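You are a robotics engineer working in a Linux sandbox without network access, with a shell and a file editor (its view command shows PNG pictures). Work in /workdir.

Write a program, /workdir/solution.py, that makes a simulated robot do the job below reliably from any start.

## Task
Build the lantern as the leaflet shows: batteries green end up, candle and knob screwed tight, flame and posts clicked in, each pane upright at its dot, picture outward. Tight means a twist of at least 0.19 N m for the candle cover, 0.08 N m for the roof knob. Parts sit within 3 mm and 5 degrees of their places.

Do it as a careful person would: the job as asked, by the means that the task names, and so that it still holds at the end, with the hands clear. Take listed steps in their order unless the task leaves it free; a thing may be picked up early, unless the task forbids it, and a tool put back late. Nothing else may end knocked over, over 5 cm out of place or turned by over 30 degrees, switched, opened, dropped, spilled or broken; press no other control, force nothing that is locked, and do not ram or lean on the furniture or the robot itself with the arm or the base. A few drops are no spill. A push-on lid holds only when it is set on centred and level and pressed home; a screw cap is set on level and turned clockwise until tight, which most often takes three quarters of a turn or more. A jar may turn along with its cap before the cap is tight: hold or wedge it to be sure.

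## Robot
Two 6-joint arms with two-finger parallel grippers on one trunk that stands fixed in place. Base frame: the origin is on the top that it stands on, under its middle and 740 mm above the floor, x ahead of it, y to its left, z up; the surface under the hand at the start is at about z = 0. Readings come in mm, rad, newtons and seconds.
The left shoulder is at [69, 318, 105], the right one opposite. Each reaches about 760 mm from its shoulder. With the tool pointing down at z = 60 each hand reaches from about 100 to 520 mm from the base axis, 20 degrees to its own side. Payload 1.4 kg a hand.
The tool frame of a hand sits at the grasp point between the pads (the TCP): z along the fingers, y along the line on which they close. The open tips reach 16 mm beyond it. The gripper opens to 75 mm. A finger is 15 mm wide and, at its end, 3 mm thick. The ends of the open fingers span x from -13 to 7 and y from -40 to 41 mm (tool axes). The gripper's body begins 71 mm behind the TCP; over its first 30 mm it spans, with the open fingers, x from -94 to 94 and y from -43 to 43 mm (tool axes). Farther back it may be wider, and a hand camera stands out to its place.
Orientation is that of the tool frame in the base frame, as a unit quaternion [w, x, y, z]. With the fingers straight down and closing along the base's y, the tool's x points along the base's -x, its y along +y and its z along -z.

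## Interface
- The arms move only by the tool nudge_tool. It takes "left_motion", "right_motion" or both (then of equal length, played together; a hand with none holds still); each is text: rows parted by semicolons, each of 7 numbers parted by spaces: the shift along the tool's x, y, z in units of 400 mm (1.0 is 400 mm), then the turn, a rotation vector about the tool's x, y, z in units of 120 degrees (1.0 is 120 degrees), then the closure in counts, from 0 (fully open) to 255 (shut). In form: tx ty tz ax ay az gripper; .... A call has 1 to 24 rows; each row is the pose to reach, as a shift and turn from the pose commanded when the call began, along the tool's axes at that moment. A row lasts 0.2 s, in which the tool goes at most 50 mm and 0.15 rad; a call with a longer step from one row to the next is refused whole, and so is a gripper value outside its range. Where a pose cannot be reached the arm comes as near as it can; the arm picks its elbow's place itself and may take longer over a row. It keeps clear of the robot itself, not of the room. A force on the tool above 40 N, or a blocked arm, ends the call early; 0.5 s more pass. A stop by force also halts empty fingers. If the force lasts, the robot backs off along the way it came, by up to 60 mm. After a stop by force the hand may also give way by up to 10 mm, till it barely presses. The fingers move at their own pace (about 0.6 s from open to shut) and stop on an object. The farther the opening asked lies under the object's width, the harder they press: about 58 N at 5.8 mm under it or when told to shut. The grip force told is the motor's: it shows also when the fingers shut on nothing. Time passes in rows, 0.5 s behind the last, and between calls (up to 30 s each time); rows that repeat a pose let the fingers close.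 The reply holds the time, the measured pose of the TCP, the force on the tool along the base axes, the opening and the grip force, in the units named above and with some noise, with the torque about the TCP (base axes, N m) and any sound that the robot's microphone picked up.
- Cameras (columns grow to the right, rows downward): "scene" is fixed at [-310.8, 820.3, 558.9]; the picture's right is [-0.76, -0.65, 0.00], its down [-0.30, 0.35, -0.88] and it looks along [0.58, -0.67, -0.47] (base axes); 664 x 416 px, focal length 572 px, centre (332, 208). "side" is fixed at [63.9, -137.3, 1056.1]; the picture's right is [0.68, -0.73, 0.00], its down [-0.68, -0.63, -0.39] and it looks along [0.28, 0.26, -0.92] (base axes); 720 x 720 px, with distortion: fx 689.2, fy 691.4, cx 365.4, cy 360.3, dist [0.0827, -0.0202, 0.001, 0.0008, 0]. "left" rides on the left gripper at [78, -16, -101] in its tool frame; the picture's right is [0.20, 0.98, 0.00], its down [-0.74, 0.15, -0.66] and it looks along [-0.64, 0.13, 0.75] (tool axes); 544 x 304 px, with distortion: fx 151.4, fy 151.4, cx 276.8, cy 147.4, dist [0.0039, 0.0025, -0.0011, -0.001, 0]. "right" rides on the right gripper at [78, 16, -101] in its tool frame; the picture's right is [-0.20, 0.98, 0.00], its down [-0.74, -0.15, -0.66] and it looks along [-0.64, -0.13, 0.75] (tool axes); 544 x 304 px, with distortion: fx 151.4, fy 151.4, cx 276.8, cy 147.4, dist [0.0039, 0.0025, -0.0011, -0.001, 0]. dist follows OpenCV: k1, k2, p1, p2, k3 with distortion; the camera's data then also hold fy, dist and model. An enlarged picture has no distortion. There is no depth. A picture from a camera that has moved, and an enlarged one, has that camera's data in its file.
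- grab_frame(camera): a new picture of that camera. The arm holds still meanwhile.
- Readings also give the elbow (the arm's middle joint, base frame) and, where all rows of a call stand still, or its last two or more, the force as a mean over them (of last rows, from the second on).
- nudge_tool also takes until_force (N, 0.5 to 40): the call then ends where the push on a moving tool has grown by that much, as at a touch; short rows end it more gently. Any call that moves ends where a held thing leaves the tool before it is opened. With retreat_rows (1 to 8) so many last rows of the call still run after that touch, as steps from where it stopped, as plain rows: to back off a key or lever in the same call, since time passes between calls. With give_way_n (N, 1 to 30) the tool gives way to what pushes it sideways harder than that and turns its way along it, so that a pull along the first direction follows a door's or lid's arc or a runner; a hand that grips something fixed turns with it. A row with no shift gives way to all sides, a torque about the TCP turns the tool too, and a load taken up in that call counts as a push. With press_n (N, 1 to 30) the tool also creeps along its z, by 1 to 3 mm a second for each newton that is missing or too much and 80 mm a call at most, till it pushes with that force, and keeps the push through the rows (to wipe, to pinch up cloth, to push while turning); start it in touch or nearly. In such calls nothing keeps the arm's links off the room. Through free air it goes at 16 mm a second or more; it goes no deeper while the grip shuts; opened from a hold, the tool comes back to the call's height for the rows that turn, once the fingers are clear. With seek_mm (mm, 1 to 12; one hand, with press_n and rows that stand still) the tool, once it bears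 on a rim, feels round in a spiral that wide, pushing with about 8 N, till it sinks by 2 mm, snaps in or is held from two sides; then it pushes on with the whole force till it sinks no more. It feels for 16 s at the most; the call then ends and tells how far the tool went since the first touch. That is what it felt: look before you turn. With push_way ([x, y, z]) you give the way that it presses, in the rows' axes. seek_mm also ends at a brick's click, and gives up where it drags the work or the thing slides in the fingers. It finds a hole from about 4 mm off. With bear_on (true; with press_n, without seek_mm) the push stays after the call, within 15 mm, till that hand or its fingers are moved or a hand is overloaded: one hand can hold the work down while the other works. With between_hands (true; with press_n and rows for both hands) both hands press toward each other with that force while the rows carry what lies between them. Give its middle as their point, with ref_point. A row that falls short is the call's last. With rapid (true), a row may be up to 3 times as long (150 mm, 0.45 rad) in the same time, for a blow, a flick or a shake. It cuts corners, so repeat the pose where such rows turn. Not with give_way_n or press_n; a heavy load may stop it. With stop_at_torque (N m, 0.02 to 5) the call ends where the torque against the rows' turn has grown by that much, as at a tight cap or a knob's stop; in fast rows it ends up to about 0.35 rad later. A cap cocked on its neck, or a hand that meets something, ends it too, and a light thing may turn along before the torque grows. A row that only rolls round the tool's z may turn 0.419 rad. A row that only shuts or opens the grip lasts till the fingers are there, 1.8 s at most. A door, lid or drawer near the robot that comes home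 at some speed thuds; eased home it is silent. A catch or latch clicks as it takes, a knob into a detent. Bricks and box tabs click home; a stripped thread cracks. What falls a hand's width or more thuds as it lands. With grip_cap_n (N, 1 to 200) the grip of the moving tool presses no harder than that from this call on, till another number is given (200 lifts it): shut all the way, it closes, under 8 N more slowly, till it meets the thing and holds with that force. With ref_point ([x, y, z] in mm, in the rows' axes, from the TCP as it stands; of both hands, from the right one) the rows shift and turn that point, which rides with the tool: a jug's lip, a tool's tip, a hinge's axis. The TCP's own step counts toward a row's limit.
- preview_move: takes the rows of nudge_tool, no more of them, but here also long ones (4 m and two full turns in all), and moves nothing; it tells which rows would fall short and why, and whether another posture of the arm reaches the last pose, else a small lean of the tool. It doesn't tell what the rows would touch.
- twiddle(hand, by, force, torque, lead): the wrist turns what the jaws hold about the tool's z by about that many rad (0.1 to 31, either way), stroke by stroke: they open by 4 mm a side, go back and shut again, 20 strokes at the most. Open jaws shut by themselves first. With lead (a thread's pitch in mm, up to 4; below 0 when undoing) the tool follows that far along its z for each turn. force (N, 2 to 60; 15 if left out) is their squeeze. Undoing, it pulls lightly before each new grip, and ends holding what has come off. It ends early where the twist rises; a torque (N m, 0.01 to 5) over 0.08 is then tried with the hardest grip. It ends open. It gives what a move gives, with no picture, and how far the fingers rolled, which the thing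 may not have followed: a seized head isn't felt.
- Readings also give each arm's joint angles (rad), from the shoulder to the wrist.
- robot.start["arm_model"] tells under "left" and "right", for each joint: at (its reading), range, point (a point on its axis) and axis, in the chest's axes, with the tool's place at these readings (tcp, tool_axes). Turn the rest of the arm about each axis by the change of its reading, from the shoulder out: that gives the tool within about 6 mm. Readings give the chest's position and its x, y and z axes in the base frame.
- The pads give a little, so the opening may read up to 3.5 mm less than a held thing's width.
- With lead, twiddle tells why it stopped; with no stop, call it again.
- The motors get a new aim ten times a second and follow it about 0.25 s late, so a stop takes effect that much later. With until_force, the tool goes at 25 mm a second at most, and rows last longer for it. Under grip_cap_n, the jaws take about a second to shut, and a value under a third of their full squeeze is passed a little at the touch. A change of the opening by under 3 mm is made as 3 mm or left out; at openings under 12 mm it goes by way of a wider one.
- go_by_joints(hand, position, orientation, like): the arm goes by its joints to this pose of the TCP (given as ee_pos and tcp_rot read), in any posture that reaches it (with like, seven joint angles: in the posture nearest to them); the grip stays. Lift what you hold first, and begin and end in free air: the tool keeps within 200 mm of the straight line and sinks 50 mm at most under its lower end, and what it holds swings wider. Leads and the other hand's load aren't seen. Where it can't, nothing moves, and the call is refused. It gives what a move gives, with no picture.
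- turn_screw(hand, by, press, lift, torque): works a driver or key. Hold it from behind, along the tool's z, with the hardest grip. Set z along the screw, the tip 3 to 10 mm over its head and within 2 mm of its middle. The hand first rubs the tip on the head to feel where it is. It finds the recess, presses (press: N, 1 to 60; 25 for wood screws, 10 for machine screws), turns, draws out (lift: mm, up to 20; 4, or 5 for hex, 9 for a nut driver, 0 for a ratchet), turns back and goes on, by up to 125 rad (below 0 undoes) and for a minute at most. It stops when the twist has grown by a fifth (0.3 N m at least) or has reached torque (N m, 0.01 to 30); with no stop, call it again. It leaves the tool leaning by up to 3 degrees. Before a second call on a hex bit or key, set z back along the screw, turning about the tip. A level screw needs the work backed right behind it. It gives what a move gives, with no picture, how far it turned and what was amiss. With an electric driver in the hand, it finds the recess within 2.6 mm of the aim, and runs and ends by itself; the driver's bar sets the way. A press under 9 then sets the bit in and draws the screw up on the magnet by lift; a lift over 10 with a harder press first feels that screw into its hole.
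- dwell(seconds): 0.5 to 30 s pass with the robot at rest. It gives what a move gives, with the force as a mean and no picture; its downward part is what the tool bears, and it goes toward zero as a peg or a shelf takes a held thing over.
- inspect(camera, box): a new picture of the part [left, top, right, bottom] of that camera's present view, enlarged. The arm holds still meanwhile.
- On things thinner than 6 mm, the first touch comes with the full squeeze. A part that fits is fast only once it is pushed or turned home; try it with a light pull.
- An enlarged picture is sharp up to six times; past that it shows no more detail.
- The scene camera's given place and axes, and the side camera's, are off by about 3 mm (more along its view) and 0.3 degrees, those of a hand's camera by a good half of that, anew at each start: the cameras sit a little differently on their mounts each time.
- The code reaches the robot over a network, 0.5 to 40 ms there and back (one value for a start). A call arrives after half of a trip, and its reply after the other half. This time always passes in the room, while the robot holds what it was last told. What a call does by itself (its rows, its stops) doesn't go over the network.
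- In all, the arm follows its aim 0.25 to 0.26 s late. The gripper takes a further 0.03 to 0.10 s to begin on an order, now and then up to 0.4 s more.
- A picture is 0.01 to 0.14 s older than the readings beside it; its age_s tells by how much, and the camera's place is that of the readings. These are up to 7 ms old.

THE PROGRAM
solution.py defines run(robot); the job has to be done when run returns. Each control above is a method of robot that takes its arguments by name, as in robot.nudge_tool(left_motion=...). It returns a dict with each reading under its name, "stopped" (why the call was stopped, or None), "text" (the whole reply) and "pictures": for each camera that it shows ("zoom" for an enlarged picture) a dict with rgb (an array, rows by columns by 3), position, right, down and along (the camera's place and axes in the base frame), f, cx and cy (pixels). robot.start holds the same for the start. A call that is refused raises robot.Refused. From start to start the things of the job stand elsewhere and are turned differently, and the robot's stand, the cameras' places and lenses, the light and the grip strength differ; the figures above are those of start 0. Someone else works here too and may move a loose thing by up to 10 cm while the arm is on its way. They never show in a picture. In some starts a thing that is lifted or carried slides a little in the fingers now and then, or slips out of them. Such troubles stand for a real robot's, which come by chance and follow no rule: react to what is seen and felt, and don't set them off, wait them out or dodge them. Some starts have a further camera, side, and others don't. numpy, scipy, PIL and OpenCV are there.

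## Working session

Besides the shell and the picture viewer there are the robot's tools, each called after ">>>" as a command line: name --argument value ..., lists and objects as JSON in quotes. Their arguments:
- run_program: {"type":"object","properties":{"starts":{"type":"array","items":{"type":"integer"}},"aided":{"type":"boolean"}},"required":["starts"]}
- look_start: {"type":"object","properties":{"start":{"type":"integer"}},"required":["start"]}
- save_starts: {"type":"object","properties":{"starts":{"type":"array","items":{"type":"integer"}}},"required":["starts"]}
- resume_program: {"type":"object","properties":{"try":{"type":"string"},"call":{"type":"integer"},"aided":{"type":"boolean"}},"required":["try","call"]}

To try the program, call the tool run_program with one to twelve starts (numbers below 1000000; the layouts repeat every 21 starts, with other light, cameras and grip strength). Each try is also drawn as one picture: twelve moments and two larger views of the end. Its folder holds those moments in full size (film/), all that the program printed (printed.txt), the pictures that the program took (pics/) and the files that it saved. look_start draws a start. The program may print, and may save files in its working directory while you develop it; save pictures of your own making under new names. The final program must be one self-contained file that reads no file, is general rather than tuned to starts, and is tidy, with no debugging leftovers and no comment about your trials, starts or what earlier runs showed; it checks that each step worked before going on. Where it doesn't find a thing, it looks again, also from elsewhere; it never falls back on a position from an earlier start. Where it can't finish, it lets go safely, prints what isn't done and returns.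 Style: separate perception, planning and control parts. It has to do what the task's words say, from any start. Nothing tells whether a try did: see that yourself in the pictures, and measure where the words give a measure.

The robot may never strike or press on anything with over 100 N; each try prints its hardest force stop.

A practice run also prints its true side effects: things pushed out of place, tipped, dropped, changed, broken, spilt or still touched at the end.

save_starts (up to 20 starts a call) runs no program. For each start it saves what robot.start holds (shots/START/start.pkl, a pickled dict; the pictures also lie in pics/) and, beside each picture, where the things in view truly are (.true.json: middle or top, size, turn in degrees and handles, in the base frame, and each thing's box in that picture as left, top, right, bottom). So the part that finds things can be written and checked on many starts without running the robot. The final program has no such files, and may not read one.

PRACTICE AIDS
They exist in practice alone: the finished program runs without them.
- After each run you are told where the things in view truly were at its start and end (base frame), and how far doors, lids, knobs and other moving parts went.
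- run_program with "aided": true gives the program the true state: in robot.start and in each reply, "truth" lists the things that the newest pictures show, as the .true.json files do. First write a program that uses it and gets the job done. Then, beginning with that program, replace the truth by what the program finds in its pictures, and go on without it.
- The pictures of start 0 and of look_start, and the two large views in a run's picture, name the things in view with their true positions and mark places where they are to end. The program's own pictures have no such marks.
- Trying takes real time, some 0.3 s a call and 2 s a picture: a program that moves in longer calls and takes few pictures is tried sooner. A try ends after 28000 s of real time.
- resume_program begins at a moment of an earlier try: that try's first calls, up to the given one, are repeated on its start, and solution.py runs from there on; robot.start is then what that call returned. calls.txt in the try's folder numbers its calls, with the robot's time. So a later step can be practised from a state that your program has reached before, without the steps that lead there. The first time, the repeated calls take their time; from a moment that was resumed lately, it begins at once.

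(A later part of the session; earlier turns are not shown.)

```bash
cd /workdir && cat src/i_plan.py
```

```text
# ============================================================================
# Planning: room to move, routes, grips and viewpoints
# ============================================================================

REST = vec(0.0, -0.75, 1.75, 1.1, 0.0, 0.0)

# Read postures of the left arm from which its camera overlooks the table; the right arm's are their mirror images.
SURVEY = np.array([(-0.4, -0.6, 1.8, 1.3, 0.3, -1.2), (-0.9, 0.1, 1.2, 1.2, 0.2, -1.7), (0.1, -0.1, 1.4, 1.3, -0.1, -1.5),
                   (0.7, 0.2, 0.7, 1.3, -0.1, -1.7), (1.4, -0.5, 2.0, 1.2, 0.8, -1.7)])


class Room:
    """The obstacles for one arm, as now believed, with the hand at some opening and perhaps carrying something."""

    FAR, BATCH = 45.0, 300

    def __init__(self, belief, hand, opening=None, load=None, ignore=(), other=None, extra=()):
        """load is (kind, pose in the tool's frame); other holds postures of the other arm (default: as it stands)."""
        self.foot = belief.foot(hand)
        self.error, self.wariness = belief.joint_error(hand), belief.wariness
        held = belief.held(hand)
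        if load is None and held is not None and held not in ignore:
            load = held.kind, held.local
        self.tool_balls = self.filled(hand, belief.opening[hand] if opening is None else opening, load)
        bodies = [(np.eye(4), solid) for solid in belief.fixtures] + list(extra)
        for thing in belief.things:
            if thing not in ignore and thing.parent not in HANDS:
                bodies += [(belief.frame(thing), solid) for solid in thing.kind.shape.solids]
        self.bodies = []
        for T, solid in bodies:
            corners = apply(T, solid.corners)
            self.bodies.append((solid.planes @ inverse(T), corners.min(0), corners.max(0)))
        mate = OTHER[hand]
        other = belief.posture(mate)[None] if other is None else np.reshape(other, (-1, 6))
        carried = belief.held(mate)
        balls = self.filled(mate, belief.opening[mate], carried and (carried.kind, carried.local))
        centres, radii = arm_balls(belief.foot(mate), other, balls)
        self.mate = centres.reshape(-1, 3), np.tile(radii, len(other))
        if len(other):
            self.mate = self.coarse(*self.mate)

    @staticmethod
    def filled(hand, opening, load):
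        balls = hand_balls(hand, opening)
        if load:
            points = apply(load[1], load[0].points)
            balls = np.vstack([np.column_stack([points, np.ones(len(points))]), balls])
        return balls

    @staticmethod
    def coarse(centres, radii):
        """Fewer, larger balls in place of the small ones."""
        small = radii < 14
        cells = np.unique(np.round(centres[small] / 24), axis=0) * 24
        return np.vstack([cells, centres[~small]]), np.concatenate([np.full(len(cells), 20.0), radii[~small]])

    def slack(self, Q):
        """How far postures stay inside the joints' ranges."""
        read = Q - self.error
        return np.nan_to_num(np.minimum(read - JOINT_LOW, JOINT_HIGH - read).min(-1), nan=-9.0)

    def clearance(self, Q, floor=1.0):
        """For a stack of postures: the least distance to anything, up to FAR; that to the table counts times floor."""
        Q = np.reshape(Q, (-1, 6))
        if len(Q) > self.BATCH:
            return np.concatenate([self.clearance(Q[at:at + self.BATCH], floor) for at in range(0, len(Q), self.BATCH)])
        centres, radii = arm_balls(self.foot, Q, self.tool_balls)
        fixed = len(LINK_BALLS[0]) + 1
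        points, radii = centres[:, :-fixed].reshape(-1, 3), np.tile(radii[:-fixed], len(Q))
        gaps = np.minimum(self.gaps(points, radii), (points[:, 2] - radii) * floor).reshape(len(Q), -1)
        gaps[:, 1 - len(LINK_BALLS[1]):] *= 3
        least, folded = gaps.min(1), Q[:, 2] > 1.4
        if folded.any():
            least[folded] = np.minimum(least[folded], self.own_gap(Q[folded]))
        return least

    def own_gap(self, Q):
        """How far the hand stays from its own shoulder and upper arm, as the robot's guard reckons it from its readings."""
        if len(Q) > self.BATCH:
            return np.concatenate([self.own_gap(Q[at:at + self.BATCH]) for at in range(0, len(Q), self.BATCH)])
        centres, radii = arm_balls(self.foot, Q - self.error, self.tool_balls)
        own, tool = len(LINK_BALLS[0]) + len(LINK_BALLS[1]), len(self.tool_balls)
        gaps = np.linalg.norm(centres[:, :tool, None] - centres[:, None, -own:], axis=-1) - radii[:tool, None] - radii[-own:]
        return gaps.min((1, 2)) + 3 - self.wariness

    def gaps(self, points, radii):
        """For each ball: the distance to the nearest body or to the other arm, up to FAR."""
        gaps, reach = np.full(len(points), self.FAR), radii + self.FAR
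        top, bottom = points + reach[:, None], points - reach[:, None]
        extent = bottom.min(0), top.max(0)
        for planes, low, high in self.bodies:
            if (extent[0] < high).all() and (extent[1] > low).all():
                near = np.flatnonzero((bottom[:, 2] < high[2]) & (bottom[:, 0] < high[0]) & (top[:, 0] > low[0]))
                near = near[(bottom[near, 1] < high[1]) & (top[near, 1] > low[1])]
                if len(near):
                    gaps[near] = np.minimum(gaps[near], (points[near] @ planes[:, :3].T + planes[:, 3]).max(1) - radii[near])
        others, sizes = self.mate
        near = ((others + sizes[:, None] > extent[0]) & (others - sizes[:, None] < extent[1])).all(1)
        if near.any():
            gaps = np.minimum(gaps, (cdist(points, others[near]) - sizes[near]).min(1) - radii - 10)
        return gaps


TRAVEL = vec(380, 380, 330, 230, 170, 110)


def travel(a, b):
    """About how far the hand goes between postures."""
    return np.linalg.norm((a - b) * TRAVEL, axis=-1)


def route(room, start, goal, margin=26.0):
    """Postures from start to goal whose straight joins keep clear; None if there are none."""
    ends = np.array([start, goal])
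    floor = 0.36
    tight = room.clearance(ends, floor)

    def clear(Q):
        need = np.minimum(margin, (np.minimum(0.7 * tight, tight) - 1 + 0.16 * travel(Q[:, None], ends)).min(1))
        return room.clearance(Q, floor) >= need

    def joined(a, b):
        Q = np.linspace(a, b, int(travel(a, b) / 14) + 3)[1:-1]
        return clear(Q[len(Q) // 8::4]).all() and clear(Q).all()

    if joined(start, goal):
        return ends
    rng = np.random.default_rng(0)
    lifts = [vec(0, -up, -bend, 0.6 * bend, 0, 0) for up in (0.12, 0.25, 0.45, 0.7) for bend in (-0.5 * up, 0, 0.7 * up)]
    nodes = [q + lift for q in (start, goal, (start + goal) / 2) for lift in lifts]
    nodes += [np.concatenate([q[:1], REST[1:4], q[4:]]) for q in ends]
    for spread in (0.0, 0.15, 0.35, 0.7):
        drawn = [nodes[k] + spread * rng.standard_normal(6) for k in rng.integers(len(nodes), size=50 if spread else 0)]
        drawn += [q + 0.4 * spread * rng.standard_normal(6) for q in ends for _ in range(12 if spread else 0)]
        Q = np.clip(nodes + drawn, JOINT_LOW + room.error + 0.03, JOINT_HIGH + room.error - 0.03)
        Q = np.vstack([ends, Q[clear(Q)]])
        cost, known = travel(Q[:, None], Q) + 40, set()
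        for _ in range(260):
            distance, before = dijkstra(cost, indices=0, return_predecessors=True)
            if not np.isfinite(distance[1]):
                break
            path = [1]
            while path[0]:
                path.insert(0, before[path[0]])
            steps = [step for step in zip(path, path[1:]) if step not in known]
            if not steps:
                return Q[path]
            if joined(*Q[list(steps[0])]):
                known.add(steps[0])
            else:
                cost[steps[0]] = cost[steps[0][::-1]] = 0
    return None


def grip_pose(point, bite, tilt):
    """The tool's pose in a part's frame; a positive tilt takes the camera's side down."""
    return shift(*point) @ turn_y(-tilt) @ DOWNWARD @ shift(*-pad_point(bite))


def lies(kind, T):
    """Whether a thing at T lies low on the table."""
    return T[2, 3] < 9 if kind is FRAME else tilt_of(T) > 0.7


def grips_of(kind, low):
    """All grips of a kind, as poses of the tool in its frame, leaving out those that its symmetry gives."""
    holds, tilts = (kind.low_holds, kind.low_tilts) if low else (kind.holds, kind.tilts)
    sides = (0, math.pi) if kind.folds == 1 else (0,)
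    return np.array([turn_z(side) @ grip_pose(point, bite, tilt * DEG) for side in sides for point, bite in holds for tilt in tilts])


def grips_for(belief, thing):
    """The grips in which a thing can be carried from where it is."""
    if thing.parent in HANDS:
        return inverse(thing.local)[None]
    return grips_of(thing.kind, lies(thing.kind, belief.frame(thing)))


def likenesses(kind):
    """The turns about its z that leave a kind alike."""
    count = kind.folds or 24
    return turns(2, np.arange(count) * 2 * math.pi / count)


def levelled(kind, T):
    """The same pose, but with a lying round thing rolled so that its y is level."""
    return along(T[:3, 2], T[:3, 3], UP) if kind.folds == 0 and tilt_of(T) > 0.7 else T


def raised(foot, tools, heights, straight=16.0):
    """Tool poses higher up; close to the arm's foot they slant away from it beyond the straight part."""
    tools, heights = np.array(tools), np.asarray(heights, float)[..., None]
    out, across = (tools[..., :3, 3] - foot[:3, 3]) * (1, 1, 0), tools[..., :3, 1]
    slant = unit(out) * np.clip((130 - np.linalg.norm(out, axis=-1, keepdims=True)) / 80, 0, 0.7)
    slant -= across * (slant * across).sum(-1, keepdims=True)
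    tools[..., :3, 3] += heights * UP + np.maximum(heights - straight, 0) * slant
    return tools


RISKY = 25.0


def rate(room, tools, straight, lift=0.0, least=1.5, push=0.0):
    """The cost of working at each tool pose: the tool has to rise so far straight up, and to the lift with a lean at most.

    It also has to push down with so many newtons. A pose with a little less room than the least is RISKY: a last resort.
    """
    shape, top = np.shape(tools)[:-2], raised(room.foot, tools, np.maximum(lift, straight), straight)
    stack = np.array([postures(room.foot, shift(0, 0, share * straight) @ tools) for share in (0, 0.5, 1)])
    slack = room.slack(stack).min(0)
    cost = np.full(len(slack), np.inf)
    able = np.flatnonzero((slack > 0.05) & (stack[:, :, 2].min(0) > 0.5))
    if len(able):
        Q, above = stack[0, able], eased_postures(room.foot, top.reshape(-1, 4, 4)[able], room.error)
        gap = np.where(room.slack(above) > 0.02, room.clearance(Q), -np.inf)
        free, pushing = gap > least - 2, Q + bends(room.foot, Q, np.reshape(tools, (-1, 4, 4))[able, :3, 3], push)
        if free.any():
            gap[free] = np.minimum(gap[free], room.clearance(above[free]))
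        if free.any() and push:
            gap[free] = np.minimum(gap[free], room.own_gap(pushing[free]))
        comfort = 2 * np.maximum(1 - slack[able] / 0.25, 0) ** 2 + np.maximum(1 - room.slack(above) / 0.25, 0) ** 2
        comfort += 6 * np.maximum(-room.slack(pushing), 0)
        comfort += 0.25 * Q[:, 4] ** 2 + 0.08 * Q[:, 5] ** 2 + 1.5 * np.maximum(1.1 - Q[:, 2], 0) ** 2
        comfort += 2 * np.maximum(1 - (stack[:, able, 2].min(0) - 0.5) / 0.25, 0) ** 2
        comfort += 3 * np.maximum(1 - (gap - least) / 9, 0) ** 2 + (gap < least) * (RISKY + 8 * (least - gap.clip(-9, 9)))
        cost[able] = np.where(gap > least - 2, comfort, np.inf)
    return cost.reshape(shape)


VIEW_POSTURES = np.random.default_rng(2).uniform((-1.9, -0.7, 0.6, -1.35, -1.25, -1.8), (1.9, 1.3, 2.7, 1.35, 1.25, 1.8), (70000, 6))


def viewpoint(eyes, hand, points, wish, room, screens=((), ()), ignore=(), margin=30.0):
    """A posture with a free way to it from which a hand's camera sees the points; wish(offsets of the eye) gives each place's cost.

    screens holds further balls that block the view.
    """
    belief, lens = eyes.belief, eyes.lenses[hand]
    now = belief.posture(hand)
    Q = np.vstack([now, VIEW_POSTURES])
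    mount = inverse(belief.frame(hand)) @ eyes.eye(hand)
    cameras = link_frames(room.foot, Q)[-1] @ mount
    middle = np.mean(points, axis=0)
    local = np.einsum("nji,nj->ni", cameras[:, :3, :3], middle - cameras[:, :3, 3])
    cost = wish(cameras[:, :3, 3] - middle) + travel(Q, now) / 900 + 0.8 * (1 - unit(local)[:, 2]) + 0.25
    cost[0] -= 0.45
    order = np.flatnonzero(lens.inside(lens.project(local), 35))
    order = order[np.argsort(cost[order])[:900]]
    own = [(inverse(mount) @ shift(0, side * FULL_OPENING / 2, 0), FINGER_KINDS[side].shape.solids, 9.0) for side in (-1, 1)]
    order = order[~hidden(local[order], own + [(inverse(mount), PALM, 12.0)])]
    things = [(belief.frame(t), t.kind.shape.solids) for t in belief.things if t.parent not in HANDS and t not in ignore]
    for point in points:
        bodies = [(shift(*-point) @ T, solids, 1.0) for T, solids in things]
        balls = np.reshape(screens[0], (-1, 3)) - point, np.asarray(screens[1], float)
        cost[order] += 3.0 / len(points) * hidden(cameras[order, :3, 3] - point, bodies, balls)
    Q, barred = Q[order[np.argsort(cost[order])]], 0
    while len(Q) and barred < 6:
        free = Q[:60][room.clearance(Q[:60]) >= margin]
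        if not len(free):
            Q = Q[60:]
        elif route(room, now, free[0], 15.0) is None:
            Q, barred = Q[travel(Q, free[0]) > 200], barred + 1
        else:
            return free[0]
    return None


class Seat:
    """Where a part belongs: its pose on a parent, and how it is made fast there.

    mouths are the heights over that pose at which it enters an opening, the highest first, and play is how
    well it has to be aimed at them; marks are the things that show where the seat is; twist, in N m, and
    pitch are for a thread.
    """

    def __init__(self, kind, parent, local, mouths=(0.0,), play=1.0, marks=(), clicks=False, twist=0.0, pitch=0.0, name=None):
        self.kind, self.name, self.parent, self.local = kind, name or kind.name, parent, local
        self.mouths, self.play, self.marks = mouths, play, list(marks)
        self.clicks, self.twist, self.pitch = clicks, twist, pitch
        self.push = 33.0 if clicks else 50 * twist
        self.occupant, self.fast, self.moves = None, False, []

    def place(self, belief):
        return belief.frame(self.parent) @ self.local


def open_for(kind):
    return min(kind.width + 18, FULL_OPENING)


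def release_for(kind):
    return min(kind.width + 9, FULL_OPENING)


def hover_for(kind, T, tools):
    """How far above these tool poses the fingertips are clear of a thing at T."""
    return np.maximum(apply(T, kind.points)[:, 2].max() - tools[..., 2, 3] + 30, 36)


SKEWS = (0, -15, 15, -30, 30, -42, 42, -52, 52, -60, 60, -66, 66)


def gripping(kind, T, skews=(0,)):
    """The tool's poses on a thing at T, by its likenesses and its grips; a lying round thing may also be met askew."""
    level, ways, grips = levelled(kind, T), likenesses(kind), grips_of(kind, lies(kind, T))
    if level is T:
        return T @ ways[:, None] @ grips
    hold = apply(level, kind.holds[0][0])
    return np.array([about(hold, turn_z(skew * DEG)) @ level @ way @ grips for skew in skews for way in ways[::len(ways) // 2]])


def grasp_costs(belief, hand, thing, tools, push=0.0):
    """The cost of coming down on a thing at these tool poses, and the opening for it: an unusual one only where room is short.

    Poses like those that have been tried on it cost more.
    """
    lift, usual, trials = hover_for(thing.kind, belief.frame(thing), tools), open_for(thing.kind), []
    again = sum(2 * (np.linalg.norm((tools - T)[..., :3, :] * (1, 1, 1, 0.01), axis=(-2, -1)) < 0.35) for T in thing.tried)
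    for opening in (usual, release_for(thing.kind), min(usual + 7, FULL_OPENING)):
        trials.append((rate(Room(belief, hand, opening, other=REST), tools, 16, lift, push=push) + again, opening))
        if trials[-1][0].min() < RISKY:
            break
    return min(trials, key=lambda trial: trial[0].min())


def pick_costs(belief, hand, thing, skews=(0,), push=0.0):
    """For each grip of a thing: the least cost of taking it so, and that grip as the thing now stands."""
    if thing.parent in HANDS:
        return vec(0 if thing.parent == hand else np.inf), grips_for(belief, thing)
    T = belief.frame(thing)
    tools = gripping(thing.kind, T, skews)
    cost = grasp_costs(belief, hand, thing, tools, push)[0] + 12 * np.abs(tools[..., :3, 1] @ T[:3, 2])
    return cost.min(0), inverse(T) @ tools[cost.argmin(0), np.arange(cost.shape[1])]


def place_costs(room, seat, grips, places):
    """For places of a seat (any leading axes), likenesses and grips: the cost of seating the part."""
    turned = np.asarray(places)[..., None, None, :, :] @ likenesses(seat.kind)[:, None]
    tools, height = turned @ grips, seat.mouths[0]
    lever = tools[..., :2, 3] - tools[..., :2, :3] @ WRIST_TO_TCP - turned[..., :2, 3]
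    cost = rate(room, tools, height + 7, max(height + 14, 36), push=seat.push) + 0.6 * (lever ** 2).sum(-1) / 150 ** 2
    return np.where(seat.twist * (grips[:, 2, 2] + 0.74) > 0, np.inf, cost)


def seat_costs(belief, hand, thing, seat, grips):
    """For each of these grips of a thing: the least cost of seating it so."""
    room = Room(belief, hand, release_for(thing.kind), ignore=[thing], other=REST)
    return place_costs(room, seat, grips, seat.place(belief)).min(0)


def turn_costs(belief, thing, seat):
    """For each likeness of a held thing: the cost of seating it turned so, with less to spare than a plan has."""
    room, top = Room(belief, thing.parent, release_for(thing.kind), ignore=[thing], other=REST), seat.mouths[0]
    tools = seat.place(belief) @ likenesses(thing.kind) @ inverse(thing.local)
    return rate(room, tools, top + 2, top + 14, -3, seat.push) + 0.1 * np.abs(np.nan_to_num(postures(room.foot, tools)[:, 5]))


def plan_transfer(belief, thing, seat):
    """The best way to bring a thing to its seat in one grip: cost, hand and grip."""
    plans = []
    for hand in HANDS:
        cost, grips = pick_costs(belief, hand, thing)
        if np.isfinite(cost).any():
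            cost = cost + seat_costs(belief, hand, thing, seat, grips_for(belief, thing))
        plans.append((cost.min(), hand, grips[cost.argmin()]))
    return min(plans, key=lambda plan: plan[0])


def plan_regrip(belief, thing, seat):
    """The best way to take hold of a thing in its seat: cost, hand and grip."""
    plans = []
    for hand in HANDS:
        cost, grips = pick_costs(belief, hand, thing, push=seat.push)
        plans.append((cost.min(), hand, grips[cost.argmin()]))
    return min(plans, key=lambda plan: plan[0])


def free_spots(belief, area, radius, ignore, pitch):
    """Places on the table, inside the area's outline, with a free circle of this radius: the roomiest in each square of a pitch."""
    low, high = area.corners.min(0) - radius - 20, area.corners.max(0) + radius + 20
    x, y = np.meshgrid(np.arange(low[0], high[0], 3), np.arange(low[1], high[1], 3))
    spots, room = np.column_stack([x.ravel(), y.ravel(), np.zeros(x.size)]), Room(belief, "left", ignore=ignore, other=REST)
    gaps = np.min([room.gaps(spots + z * UP, np.zeros(len(spots))) for z in (7, 22)], 0)
    free = 3 * distance_transform_edt(gaps.reshape(x.shape) > 1.5).ravel()
    order = np.argsort(-free)
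    spots = spots[order[(free[order] > radius + 8) & (area.distance(spots[order]) <= 0)]]
    return spots[np.unique(spots // pitch, axis=0, return_index=True)[1]]


def on_table(kind, attitude):
    """A turned kind, raised or lowered so that it just touches the table."""
    return shift(0, 0, 0.3 - apply(attitude, kind.points)[:, 2].min()) @ attitude


def table_poses(belief, thing, area, radius):
    """Poses on the table, turned all ways, with a free circle of this radius for a thing."""
    spots = free_spots(belief, area, radius, [thing], 45)
    return np.reshape([shift(*spot) @ turns(2, np.arange(12) * math.pi / 6) for spot in spots], (-1, 4, 4))


def plan_stopover(belief, thing, seat, area):
    """The best way to set a thing down elsewhere so that a second grip seats it: cost, hand, grip and the tool's pose there.

    A thing that can stand is stood up; it may be let go of with a lean from which it rights itself.
    """
    kind, low = thing.kind, thing.kind in (FLAME, POST)
    rest = on_table(kind, lying(kind) if low else shift())
    if low:
        attitudes, leans = [rest, rest @ turn_z(math.pi)], np.zeros(2)
    else:
        leans = vec(0, -0.3, 0.3, -0.6, 0.6) if tilt_of(belief.frame(thing)) > 0.7 else vec(0)
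        attitudes = [on_table(kind, turn_y(lean * math.atan2(kind.radius, kind.middle[2]))) for lean in leans]
    places = table_poses(belief, thing, area, max(apply(rest, kind.points)[:, 0].max(), kind.radius, 25) + 10)
    rooms = {hand: Room(belief, hand, open_for(kind), ignore=[thing], other=REST) for hand in HANDS}
    if not len(places):
        return np.inf, None, None, None

    def costs(hand, tools, before):
        cost, useful = np.full(tools.shape[:-2], np.inf), np.isfinite(before)
        cost[..., useful] = rate(rooms[hand], tools[..., useful, :, :], 16, 40) + before[useful]
        return cost

    seconds, again = grips_of(kind, lies(kind, rest)), gripping(kind, rest)
    again = places[:, None, None] @ again[::1 + len(again) // 8]
    onward = np.min([costs(hand, again, seat_costs(belief, hand, thing, seat, seconds)) for hand in HANDS], (0, 2, 3))
    tools, plans = (places[:, None] @ np.array(attitudes))[:, :, None] @ grips_for(belief, thing), []
    for hand in HANDS:
        taking, grips = pick_costs(belief, hand, thing, SKEWS)
        cost = costs(hand, tools, taking) + onward[:, None, None] + 2 * np.abs(leans)[:, None]
        best = np.unravel_index(cost.argmin(), cost.shape)
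        plans.append((cost[best], hand, grips[best[2]], tools[best]))
    return min(plans, key=lambda plan: plan[0])


def plan_rest(belief, thing, attitude, grips, area):
    """The best place to rest a held thing in this attitude, with room for these other grips: cost and the tool's pose there."""
    places = table_poses(belief, thing, area, thing.kind.radius + 20) @ on_table(thing.kind, attitude)
    tools = places[:, None] @ np.array([inverse(thing.local)] + grips)
    cost = rate(Room(belief, thing.parent, release_for(thing.kind), ignore=[thing], other=REST), tools, 10, 40, least=0).max(1)
    return (cost.min(), tools[cost.argmin(), 0]) if len(places) else (np.inf, None)


def slide_path(start, goal):
    """Poses of the lantern on its way over the table: first shifted, then turned."""
    move, turn = goal[:3, 3] - start[:3, 3], wrap(yaw_of(goal) - yaw_of(start))
    shifts = [shift(*share * move) @ start for share in np.linspace(0, 1, int(norm(move) / 9) + 2)]
    return np.array(shifts + [shifts[-1] @ turn_z(a) for a in np.linspace(0, turn, int(abs(turn) / 0.08) + 2)[1:]])


def crowding(belief, base):
    """The last pane ends all sliding of the lantern: the cost of its then standing where its roof would bar the way to the knob."""
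    if sum(t.kind in PANES.values() for t in belief.family(base)) < len(PANES) - 1:
        return 0.0
    roof = belief.add(ROOF, belief.frame(base) @ shift(0, 0, POST_TOP), spreads(), base)
    costs = [pick_costs(belief, hand, t)[0].min() for t in belief.things if t.kind is KNOB for hand in HANDS]
    belief.drop(roof)
    return 6.0 * (min(costs, default=0) > 8)


def plan_lantern(belief, base, thing, seat, area):
    """The best pose to slide the lantern to so that a thing can be seated in one grip: cost and pose."""
    kind, B = thing.kind, belief.frame(base)
    parts = [t for t in belief.things if root_of(t) is base]
    spots = np.vstack([B[:3, 3], free_spots(belief, area, BASE.radius - 4, parts, 36)])
    goals = [standing(x, y, 0, yaw_of(B) + a * DEG) for x, y, _ in spots for a in range(-165, 181, 15)]
    goals += [shift(x, y) @ B @ turn_z(a * DEG) for x in (-40, 0, 40) for y in (-40, 0, 40) for a in (-30, -15, 0, 15, 30)]
    goals = np.array([G for G in goals if norm(G[:3, 3] - B[:3, 3]) < 170])
    effort = np.array([0.5 + d / 90 + 0.25 * a for d, a in (gap_between(B, G) for G in goals)])
    cost, before, plans = np.full(len(goals), np.inf), base.local, [(np.inf, None)]
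    for hand in HANDS:
        base.local = shift(0, 0, -1000)
        taking, base.local = pick_costs(belief, hand, thing)[0], before
        best = np.flatnonzero(np.isfinite(taking))
        if len(best):
            room = Room(belief, hand, release_for(kind), ignore=parts + [thing], other=REST)
            there = place_costs(room, seat, grips_for(belief, thing)[best], goals @ inverse(B) @ seat.place(belief))
            cost = np.minimum(cost, (there.min(1) + taking[best]).min(1))
    room = Room(belief, "left", ignore=parts, other=REST)
    rim = np.vstack([apply(turn_z(k * math.pi / 2), [(x, 70, z) for x in range(-70, 70, 7) for z in (7, 22)]) for k in range(4)])
    for k in np.argsort(cost + effort)[:400]:
        if len(plans) > 60 or cost[k] + effort[k] >= min(plan[0] for plan in plans):
            break
        points = np.vstack([apply(T, rim) for T in slide_path(B, goals[k])])
        gaps = room.gaps(points, np.zeros(len(points))).reshape(-1, len(rim)).min(1)
        if gaps.min() >= min(3, gaps[0] - 1):
            base.local, narrow = goals[k], max(min(10, gaps[0] - 1) - gaps.min(), 0)
            plans.append((plan_transfer(belief, thing, seat)[0] + crowding(belief, base) + effort[k] + narrow / 2, goals[k]))
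            base.local = before
    return min(plans, key=lambda plan: plan[0])


def plan_slide(belief, base, handles, goal):
    """The grip that slides the lantern farthest toward a pose: hand, handle, grip and the lantern's poses on the way."""
    path = slide_path(belief.frame(base), goal)
    motions = path @ inverse(path[0])
    parts = [t for t in belief.things if root_of(t) is base]
    plans = [(np.inf, None, None, None, None)]
    for hand, handle in itertools.product([hand for hand in HANDS if not belief.held(hand)], handles):
        T, opening = belief.frame(handle), open_for(handle.kind)
        tools = gripping(handle.kind, T).reshape(-1, 4, 4)
        lift = hover_for(handle.kind, T, tools)
        first = rate(Room(belief, hand, opening, other=REST), tools, 16, lift) + 2 * (1 + tools[:, 2, 2])
        room = Room(belief, hand, opening, ignore=parts, other=REST)
        for k in np.argsort(first)[:12]:
            if np.isfinite(first[k]):
                costs = rate(room, motions @ tools[k], 16, lift[k])
                count = int(np.argmin(np.append(costs < 4, False)))
                if count > 2:
                    cost = first[k] + costs[count - 1] + (count < len(path)) * (3 + 6 * (1 - count / len(path)))
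                    plans.append((cost, hand, handle, inverse(T) @ tools[k], path[:count]))
    return min(plans, key=lambda plan: plan[0])[1:]
```

```bash
cd /workdir && cat src/j_control.py src/c_parts.py
```

```text
# ============================================================================
# Control: moving the arms
# ============================================================================

class Trouble(Exception):
    """A step did not go as it should."""

    mended = False


class Lost(Trouble):
    """A thing is not where it was believed to be."""

    WORDS = "is not where it was expected"

    def __init__(self, thing):
        super().__init__(f"the {thing.kind.name} {self.WORDS}")
        self.thing = thing


class Dropped(Lost):
    """A thing has slipped out of the fingers."""

    WORDS = "has slipped out of the fingers"


def quaternion_of(T):
    x, y, z, w = Rotation.from_matrix(T[:3, :3]).as_quat()
    return [w, x, y, z]


class Arms:
    """Sends motions, given in true poses and postures, and keeps the belief's readings up to date."""

    def __init__(self, robot, belief):
        self.robot, self.belief = robot, belief
        self.reply, self.clicks = robot.start, 0
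        self.aim = {hand: belief.q[hand].copy() for hand in HANDS}
        self.sag = {hand: np.zeros(6) for hand in HANDS}
        self.closure = {hand: 0 for hand in HANDS}
        self.adrift = {hand: True for hand in HANDS}

    def _take(self, reply, approach=None):
        self.reply = reply
        self.belief.read(reply, approach)
        self.clicks += any(sound in reply["text"].partition("heard")[2] for sound in ("snap", "click"))
        return reply

    def play(self, hand, aims, closure=None):
        """Plays rows of read postures, with more between them where they lie far apart. Tells why it stopped early, or None."""
        closure, steps = self.closure[hand] if closure is None else closure, [self.aim[hand]]
        for aim in np.clip(aims, JOINT_LOW + 0.004, JOINT_HIGH - 0.004):
            count = math.ceil(max(gap_between(*link_frames(arm_foot(hand), np.array([steps[-1], aim]))[-1]) / vec(47, 0.143)))
            steps += list(np.linspace(steps[-1], aim, count + 2 if count > 1 else 2)[1:])
        for at in range(1, len(steps), 24):
            chunk = np.array(steps[at:at + 24])
            back = inverse(tool_pose(arm_foot(hand), self.aim[hand]))
            rows = ["%.6f %.6f %.6f %.6f %.6f %.6f %d" % (*twist_of(back @ T) / np.repeat([400, 120 * DEG], 3), closure)
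                    for T in link_frames(arm_foot(hand), chunk)[-1]]
            reply = self.robot.nudge_tool(**{hand + "_motion": "; ".join(rows)})
            trail = np.vstack([self.belief.q[hand], chunk])
            apart = np.abs(trail - chunk[-1]) > 0.012
            last = len(trail) - 1 - np.argmax(apart[::-1], axis=0)
            came = np.where(apart.any(0), trail[last, np.arange(6)], self.belief.q[hand])
            self._take(reply, None if reply["stopped"] else {hand: came})
            self.closure[hand], self.aim[hand] = closure, chunk[-1]
            stopped = reply["stopped"] or ("out of reach" if "out of reach" in reply["text"] else None)
            if stopped:
                self.aim[hand], self.adrift[hand] = self.belief.q[hand].copy(), True
            if "the robot's body" in reply["text"]:
                self.belief.wariness = min(self.belief.wariness + 2.5, 10)
            self.feel_loads()
            if stopped:
                return stopped
        return None

    def feel_loads(self):
        """Makes sure that the fingers still stand on what they are believed to hold."""
        for hand in HANDS:
            held = self.belief.held(hand)
            if held and self.closure[hand] == 255 and self.belief.opening[hand] < max(held.kind.width - 7, 0.25):
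                raise Dropped(held)

    def anchor(self, hand):
        """Makes the commanded pose known again, in free air, after the robot has changed it by itself."""
        if self.adrift[hand]:
            q = np.clip(self.belief.q[hand], JOINT_LOW + 0.02, JOINT_HIGH - 0.02)
            T = tool_pose(arm_foot(hand), q)
            try:
                self._take(self.robot.go_by_joints(hand=hand, position=T[:3, 3].tolist(), orientation=quaternion_of(T)))
            except self.robot.Refused:
                pass
            self.aim[hand], self.adrift[hand] = q, False

    def paced(self, hand, path, pace=1.0):
        """Rows along straight joins of read postures, easing in and out and slowing at corners."""
        rows = []
        for a, b in zip(path, path[1:]):
            tools = link_frames(arm_foot(hand), np.linspace(a, b, 9))[-1]
            need = max(max(d / 44, turn / 0.135) for d, turn in (gap_between(A, B) for A, B in zip(tools, tools[1:]))) * 8
            need = max(need, np.abs(b - a).max() / 0.17) / pace
            speeds = np.ones(1) if need < 0.5 else np.concatenate([[0.55], np.ones(max(math.ceil(need - 0.95), 0)), [0.4]])
            rows += [a + share * (b - a) for share in np.cumsum(speeds) / speeds.sum()]
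        return rows

    def follow(self, hand, path, closure=None, pace=1.0):
        """Goes from where the arm is through these true postures."""
        aims = [self.aim[hand]] + [self.belief.reading_for(hand, q) + self.sag[hand] for q in path]
        stopped = self.play(hand, self.paced(hand, aims, pace), closure)
        if stopped:
            raise Trouble(f"the {hand} arm was stopped on its way: {stopped}")

    def go(self, hand, goal, opening=None, margin=26.0, room=None):
        """Goes round all obstacles to a true posture."""
        belief = self.belief
        if opening is None and travel(belief.posture(hand), goal) < 1:
            return
        widest = max(belief.opening[hand], opening or 0)
        for share in (1.0, 0.6, 0.3):
            path = route(room or Room(belief, hand, widest), belief.posture(hand), goal, margin * share)
            if path is not None:
                self.anchor(hand)
                return self.follow(hand, path[1:], None if opening is None else closure_for(opening), 0.5 + share / 2)
        raise Trouble(f"no free way for the {hand} arm")

    def postures_for(self, hand, tools):
        Q = eased_postures(self.belief.foot(hand), tools, self.belief.joint_error(hand))
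        if np.isnan(Q).any():
            raise Trouble(f"out of the {hand} arm's reach")
        return Q

    def aims_for(self, hand, tools):
        return np.array([self.belief.reading_for(hand, q) for q in self.postures_for(hand, tools)]) + self.sag[hand]

    def line(self, hand, *goals, step=14.0, kept=0.0):
        """Moves the tool straight through true poses, by so many mm a row; each joint's command keeps up to so much of its lead."""
        self.anchor(hand)
        tools = [self.belief.frame(hand)]
        for goal in goals:
            distance, angle = gap_between(tools[-1], goal)
            count = max(1, math.ceil(max(distance / step, angle / 0.1)))
            tools += [blend(tools[-1], goal, (k + 1) / count) for k in range(count)]
        lead = self.aim[hand] - self.belief.q[hand] - self.sag[hand]
        kept = np.clip(lead, -kept, kept)
        return self.play(hand, self.aims_for(hand, tools[1:]) + np.linspace(lead, kept, len(tools))[1:])

    def creep(self, hand, *goals, step=1.5):
        """A short, exact move from free air: the joints are taken to lag after it as they do before it."""
        return self.line(hand, *goals, step=step, kept=0.012)

    def hover(self, hand, *goals, step=14.0):
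        """Moves straight through free air."""
        stopped = self.line(hand, *goals, step=step)
        if stopped == "out of reach" and gap_between(self.belief.frame(hand), goals[-1])[0] < 8:
            return
        if stopped:
            raise Trouble(f"the {hand} hand was stopped: {stopped}")
        self.learn_sag(hand)

    def learn_sag(self, hand):
        """Takes in how far the arm, at rest in free air, stays behind its command beyond what friction explains."""
        lag = self.aim[hand] - self.belief.q[hand] - self.sag[hand]
        self.sag[hand] = np.clip(self.sag[hand] + lag - 0.8 * np.clip(lag, -0.007, 0.007), -0.04, 0.04)

    def press(self, hand, point, newtons):
        """Pushes down at a point, from where the arm is."""
        self.anchor(hand)
        lead = bends(self.belief.foot(hand), self.belief.posture(hand)[None], point, newtons)[0]
        aim = self.belief.q[hand] + self.sag[hand] + lead
        return self.play(hand, self.paced(hand, [self.aim[hand], aim], 0.25) + [aim])

    def swing(self, hand, tools, point, newtons=0.0):
        """Follows tool poses while pushing down at a point."""
        self.anchor(hand)
        foot = self.belief.foot(hand)
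        return self.play(hand, self.aims_for(hand, tools) + bends(foot, self.postures_for(hand, tools), point, newtons))

    def relax(self, hand):
        """Takes the command back to where the arm is."""
        self.anchor(hand)
        self.play(hand, self.paced(hand, [self.aim[hand], self.belief.q[hand] + self.sag[hand]], 0.6))

    def set_opening(self, hand, opening):
        self.play(hand, [self.aim[hand]], closure_for(opening))


def closure_for(opening):
    return int(round(255 * (1 - np.clip(opening / FULL_OPENING, 0, 1))))


# ============================================================================
# Models: the kit
# ============================================================================

BASE_TOP, HOLDER_TOP, CELL_FLOOR, POST_TOP = 24.0, 38.0, 24.0, 134.0
POST_PITCH, CELL_PITCH, DOT_REACH = 48.0, 16.6, 61.0
SIDES = {"green": (0, -1), "blue": (1, 0), "pink": (0, 1), "yellow": (-1, 0)}
CORNERS = ((1, -1), (1, 1), (-1, 1), (-1, -1))


def base_shape():
    s = Shape().body(square(68.5, 0), square(68.5, BASE_TOP - 1.5)).body(ring(25.6, 20), ring(25.6, HOLDER_TOP - 1.2))
    s.oblong((69.75, 69.75), [(-9, 0.3), (0, 0.3), (0, 23.9), (-9, 23.9)], ["brown"] * 3, count=(14, 14), inset=9)
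    for colour, (x, y) in SIDES.items():
        s.lathe([(9, 24.3), (5, 24.3), (0, 24.3)], ["brown", colour], (x * DOT_REACH, y * DOT_REACH), 14)
    for x, y in CORNERS:
        s.oblong((5, 5), [(3, BASE_TOP), (1, BASE_TOP), (0.5, BASE_TOP - 1), (0.5, 10)], ["brown", "brown", "hollow"],
                 (x * POST_PITCH, y * POST_PITCH), (3, 3), 0.5)
    s.lathe([(30, BASE_TOP), (25.65, BASE_TOP), (25.65, HOLDER_TOP), (20, HOLDER_TOP)], ["brown", "black", "black"],
            count=36, flanks=[1])
    for x in (-1, 0, 1):
        s.lathe([(9, HOLDER_TOP), (7.45, HOLDER_TOP), (7.45, 25)], ["black", "hollow"], (x * CELL_PITCH, 0), 12)
    return s


def battery_shape(r=7.0, re=6.9, z0=0.3, zg=36.2, z1=49.5):
    s = Shape().body(ring(6.7, 0.5), ring(6.7, 49.3))
    return s.lathe([(0, z0), (re, z0), (r, 2), (r, zg), (r, 48), (re, z1), (0, z1)],
                   ["black", "black", "black", "lime", "lime", "lime"], count=18, skip=(2, 4), flanks=(2, 3))


def cover_shape(r=29.0, z0=0.0, z1=62.0):
    s = Shape().body(ring(28.8, 0.3, count=24), ring(28.8, 61.3, count=24))
    s.lathe([(20, z0), (r, z0), (r, z1), (20, z1)], ["wax", "wax", "wax top"], count=40, flanks=[1])
    return s.lathe([(9, z1), (3.0, z1 - 0.7), (3.0, 55)], ["wax top", "wax"], count=12)


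def flame_shape(rp=2.7, z0=0.0, r0=1.9, rs=3.8, zs=6.8, r1=6.2, z1=9.6, r2=6.35, z2=17.5, r3=3.8, z3=25.9, r4=0.3, z4=34.0):
    s = Shape().body(ring(3.6, 7.3), ring(6, 10), ring(6.1, 17.8), ring(0.2, 33)).body(ring(2.5, 0.3), ring(2.5, 7))
    profile = [(0, z0), (r0, z0), (rp, 1.2), (rp, zs), (rs, zs), (r1, z1), (r2, z2), (r3, z3), (r4, z4)]
    return s.lathe(profile, ["wax"] * 3 + ["orange"] * 5, count=14, flanks=(2, 4, 5, 6, 7))


def post_shape(h=8.0, top=110.0, peg=12.0, hp=5.0, rt=3.5, zt=115.0, rc=2.3, zc=116.9):
    s = Shape().body(square(7.8, 0.2), square(7.8, top - 0.3)).body(square(hp - 0.3, -peg + 0.5), square(hp - 0.3, 0))
    s.body(ring(3, top - 1, count=8), ring(3, zt, count=8))
    s.uprights((h, h), (0, top), "brown", count=16).uprights((hp, hp), (-peg + 1.5, 0), "brown", count=4)
    for x, y in CORNERS:
        s.oblong((2, 2), [(-1, top - 5), (0, top - 5), (0, top), (-1, top)], ["brown"] * 3, ((h - 2) * x, (h - 2) * y), (2, 2), skip=(1,))
    s.oblong((h, h), [(-2, 0), (0, 0), (0, 5)], ["brown"] * 2, count=(2, 2), inset=-2.5)
    s.oblong((hp - 0.6, hp - 0.6), [(-2, -peg), (0, -peg), (0.6, -peg + 1.5)], ["brown"] * 2, count=(3, 3))
    return s.lathe([(rt, top), (rt, zt), (rc, zc), (0, zc)], ["brown"] * 3, count=10, flanks=(0, 1))


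def sheet_shape(material, w=43.1, t=1.45, top=109.0):
    s = Shape().body(box_corners((0.3 - w, w - 0.3), (0.15 - t, t - 0.15), (0.2, top - 0.2)))
    s.oblong((w, t), [(-1, 0), (0, 0), (0, top), (-1, top)], [material] * 3, count=(20, 1))
    return s.uprights((w, t), (0, top), material, count=20)


def frame_shape(h=60.75, z0=0.0, z1=7.9, o=35.15, r=3.85, c=0.5):
    s = Shape()
    for k in range(4):
        s.body(apply(turn_z(k * math.pi / 2), box_corners((-60, 60), (36, 60), (1.2, 6.8))))
    s.oblong((h, h), [(-9, z0), (0, z0), (0, z1), (-9, z1)], ["brown"] * 3, count=(14, 14), inset=4)
    s.oblong((o, o), [(9, z1), (0, z1 - c), (0, z0 + c), (9, z0)], ["brown"] * 3, count=(10, 10), inset=2)
    for x, y in CORNERS:
        s.lathe([(9, z1), (r, z1 - c), (r, z0 + c), (9, z0)], ["brown", "hollow", "brown"], (x * POST_PITCH, y * POST_PITCH), 10)
    return s


def roof_shape(h=65.7, z0=6.5, z1=10.4, ha=19.0, za=41.5, hb=16.65, hb2=16.65, zb=60.0, r=2.4, zs=69.7, hp=34.0):
    s = Shape().body(square(h - 0.5, z0 + 0.3), square(h - 0.5, z1 - 0.3), square(ha - 0.5, za - 0.5))
    s.body(box_corners((0.7 - hb, hb - 0.7), (0.7 - hb2, hb2 - 0.7), (za - 3, zb + 0.5))).body(square(hp - 0.5, 0.3), square(hp - 0.5, z0))
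    s.body(ring(2.6, zb - 1, count=8), ring(2.6, zs - 0.5, count=8))
    s.oblong((h, h), [(-9, z0), (0, z0), (0, z1), (ha - h, za)], ["slate"] * 3, count=(14, 14), inset=3)
    s.oblong((hb, hb2), [(0, za), (0, zb), (-5, zb)], ["slate"] * 2, count=(5, 5), inset=2)
    s.uprights((hb - 0.4, hb2 - 0.4), (za, zb - 1), "slate", count=4)
    s.oblong((hp, hp), [(-9, 0), (0, 0), (0, z0)], ["slate"] * 2, count=(8, 8), inset=2)
    for x, y in CORNERS:
        s.line(vec(h * x, h * y, z1), vec(ha * x, ha * y, za), [(x * (za - z1), 0, h - ha), (0, y * (za - z1), h - ha)], ("slate",) * 2, 10)
    return s.lathe([(9, zb), (r, zb), (r, zs - 0.4), (0, zs - 0.4)], ["slate", "brass", "brass"], count=12, flanks=[1])


def knob_shape(r=11.4, z0=0.0, z1=12.4, r2=9.1, z2=18.2, r3=5.8, z3=22.7, z4=22.9):
    s = Shape().body(ring(r - 0.5, 0.4), ring(r - 0.5, z1), ring(r2 - 0.5, z2), ring(r3 - 0.5, z3 - 0.4))
    profile = [(0, z0), (r, z0), (r, z1), (r2, z2), (r3, z3), (0.1, z4)]
    return s.lathe(profile, ["brass"] * 2 + ["red"] * 3, count=20, flanks=(1, 2, 3, 4))


def board_shape(hx, hy, top):
    s = Shape().body(box_corners((0.5 - hx, hx - 0.5), (0.5 - hy, hy - 0.5), (0, top - 0.5)))
    return s.oblong((hx, hy), [(-5, 0), (0, 0), (0, top), (-5, top)], ["wood"] * 3, count=(int(hx / 5) + 1, int(hy / 5) + 1), inset=3)


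def stand_shape(hx=35.0, hy=76.0, z0=4.0, near=38.0, far=58.0):
    s = board_shape(hx, hy, z0)
    for side in (-1, 1):
        middle, half = (0, side * (near + far) / 2), (hx, (far - near) / 2)
        s.body(box_corners((0.5 - hx, hx - 0.5), (side * near, side * far), (0, 17.5))).uprights(half, (z0, 18), "wood", middle, 3)
    return s


BASE = Kind("base", base_shape())
BATTERY = Kind("battery", battery_shape(), 0, 14.0, [((0, 0, 44), 8)], (-30, -15, 0, 12, 22, 32, 42), [((0, 0, 43), 5.5)])
COVER = Kind("candle cover", cover_shape(), 0, 58.0, [((0, 0, 48), 10)], (-15, 0, 10, 20, 30, 40), [((0, 0, 38), 10)])
FLAME = Kind("flame", flame_shape(), 0, 12.8, [((0, 0, 15), 6.2), ((0, 0, 18.5), 6.2)],
             (-110, -90, -70, -48, -42, -20, 0, 22, 40, 70, 76, 80, 90, 110))
POST = Kind("post", post_shape(), 4, 16.0, [((0, 0, 80), 10), ((0, 0, 98), 10)], low_holds=[((0, 0, 95), 6)])
PANE_HOLDS = [((x, 0, z), 11) for x in (-6, 6) for z in (68, 78, 88)]
PANES = {colour: Kind(name + " pane", sheet_shape(colour), 1, 3.0, PANE_HOLDS, (10, 16, 22, 28, 34, 41, 48))
         for colour, name in (("green", "giraffe"), ("blue", "fish"), ("pink", "flower"), ("yellow", "butterfly"))}
FRAME = Kind("top frame", frame_shape(), 4, 26.0, [((x, y, 5), 8) for x in (-8, 8) for y in (-48, 48)],
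             low_holds=[((x, y, 4.5), 5.5) for x in (-8, 8) for y in (-48, 48)], low_tilts=(-12, 0, 12, 22))
ROOF = Kind("roof", roof_shape(), 4, 33.5, [((0, 0, 54), 8)])
KNOB = Kind("knob", knob_shape(), 0, 23.0, [((0, 0, 8.5), 6.5)], (-20, 0, 15, 22, 29, 36), [((0, 0, 7.5), 6.5)])
BAR = Kind("bar", board_shape(105, 22.5, 17), 2)
PANE_RACK = Kind("pane rack", board_shape(116, 60, 14), 2)
POST_RACK = Kind("post rack", board_shape(105, 30, 19), 2)
STAND = Kind("stand", stand_shape(), 2)
LEAFLET = Kind("leaflet", sheet_shape("paper", 210, 1, 298))
```

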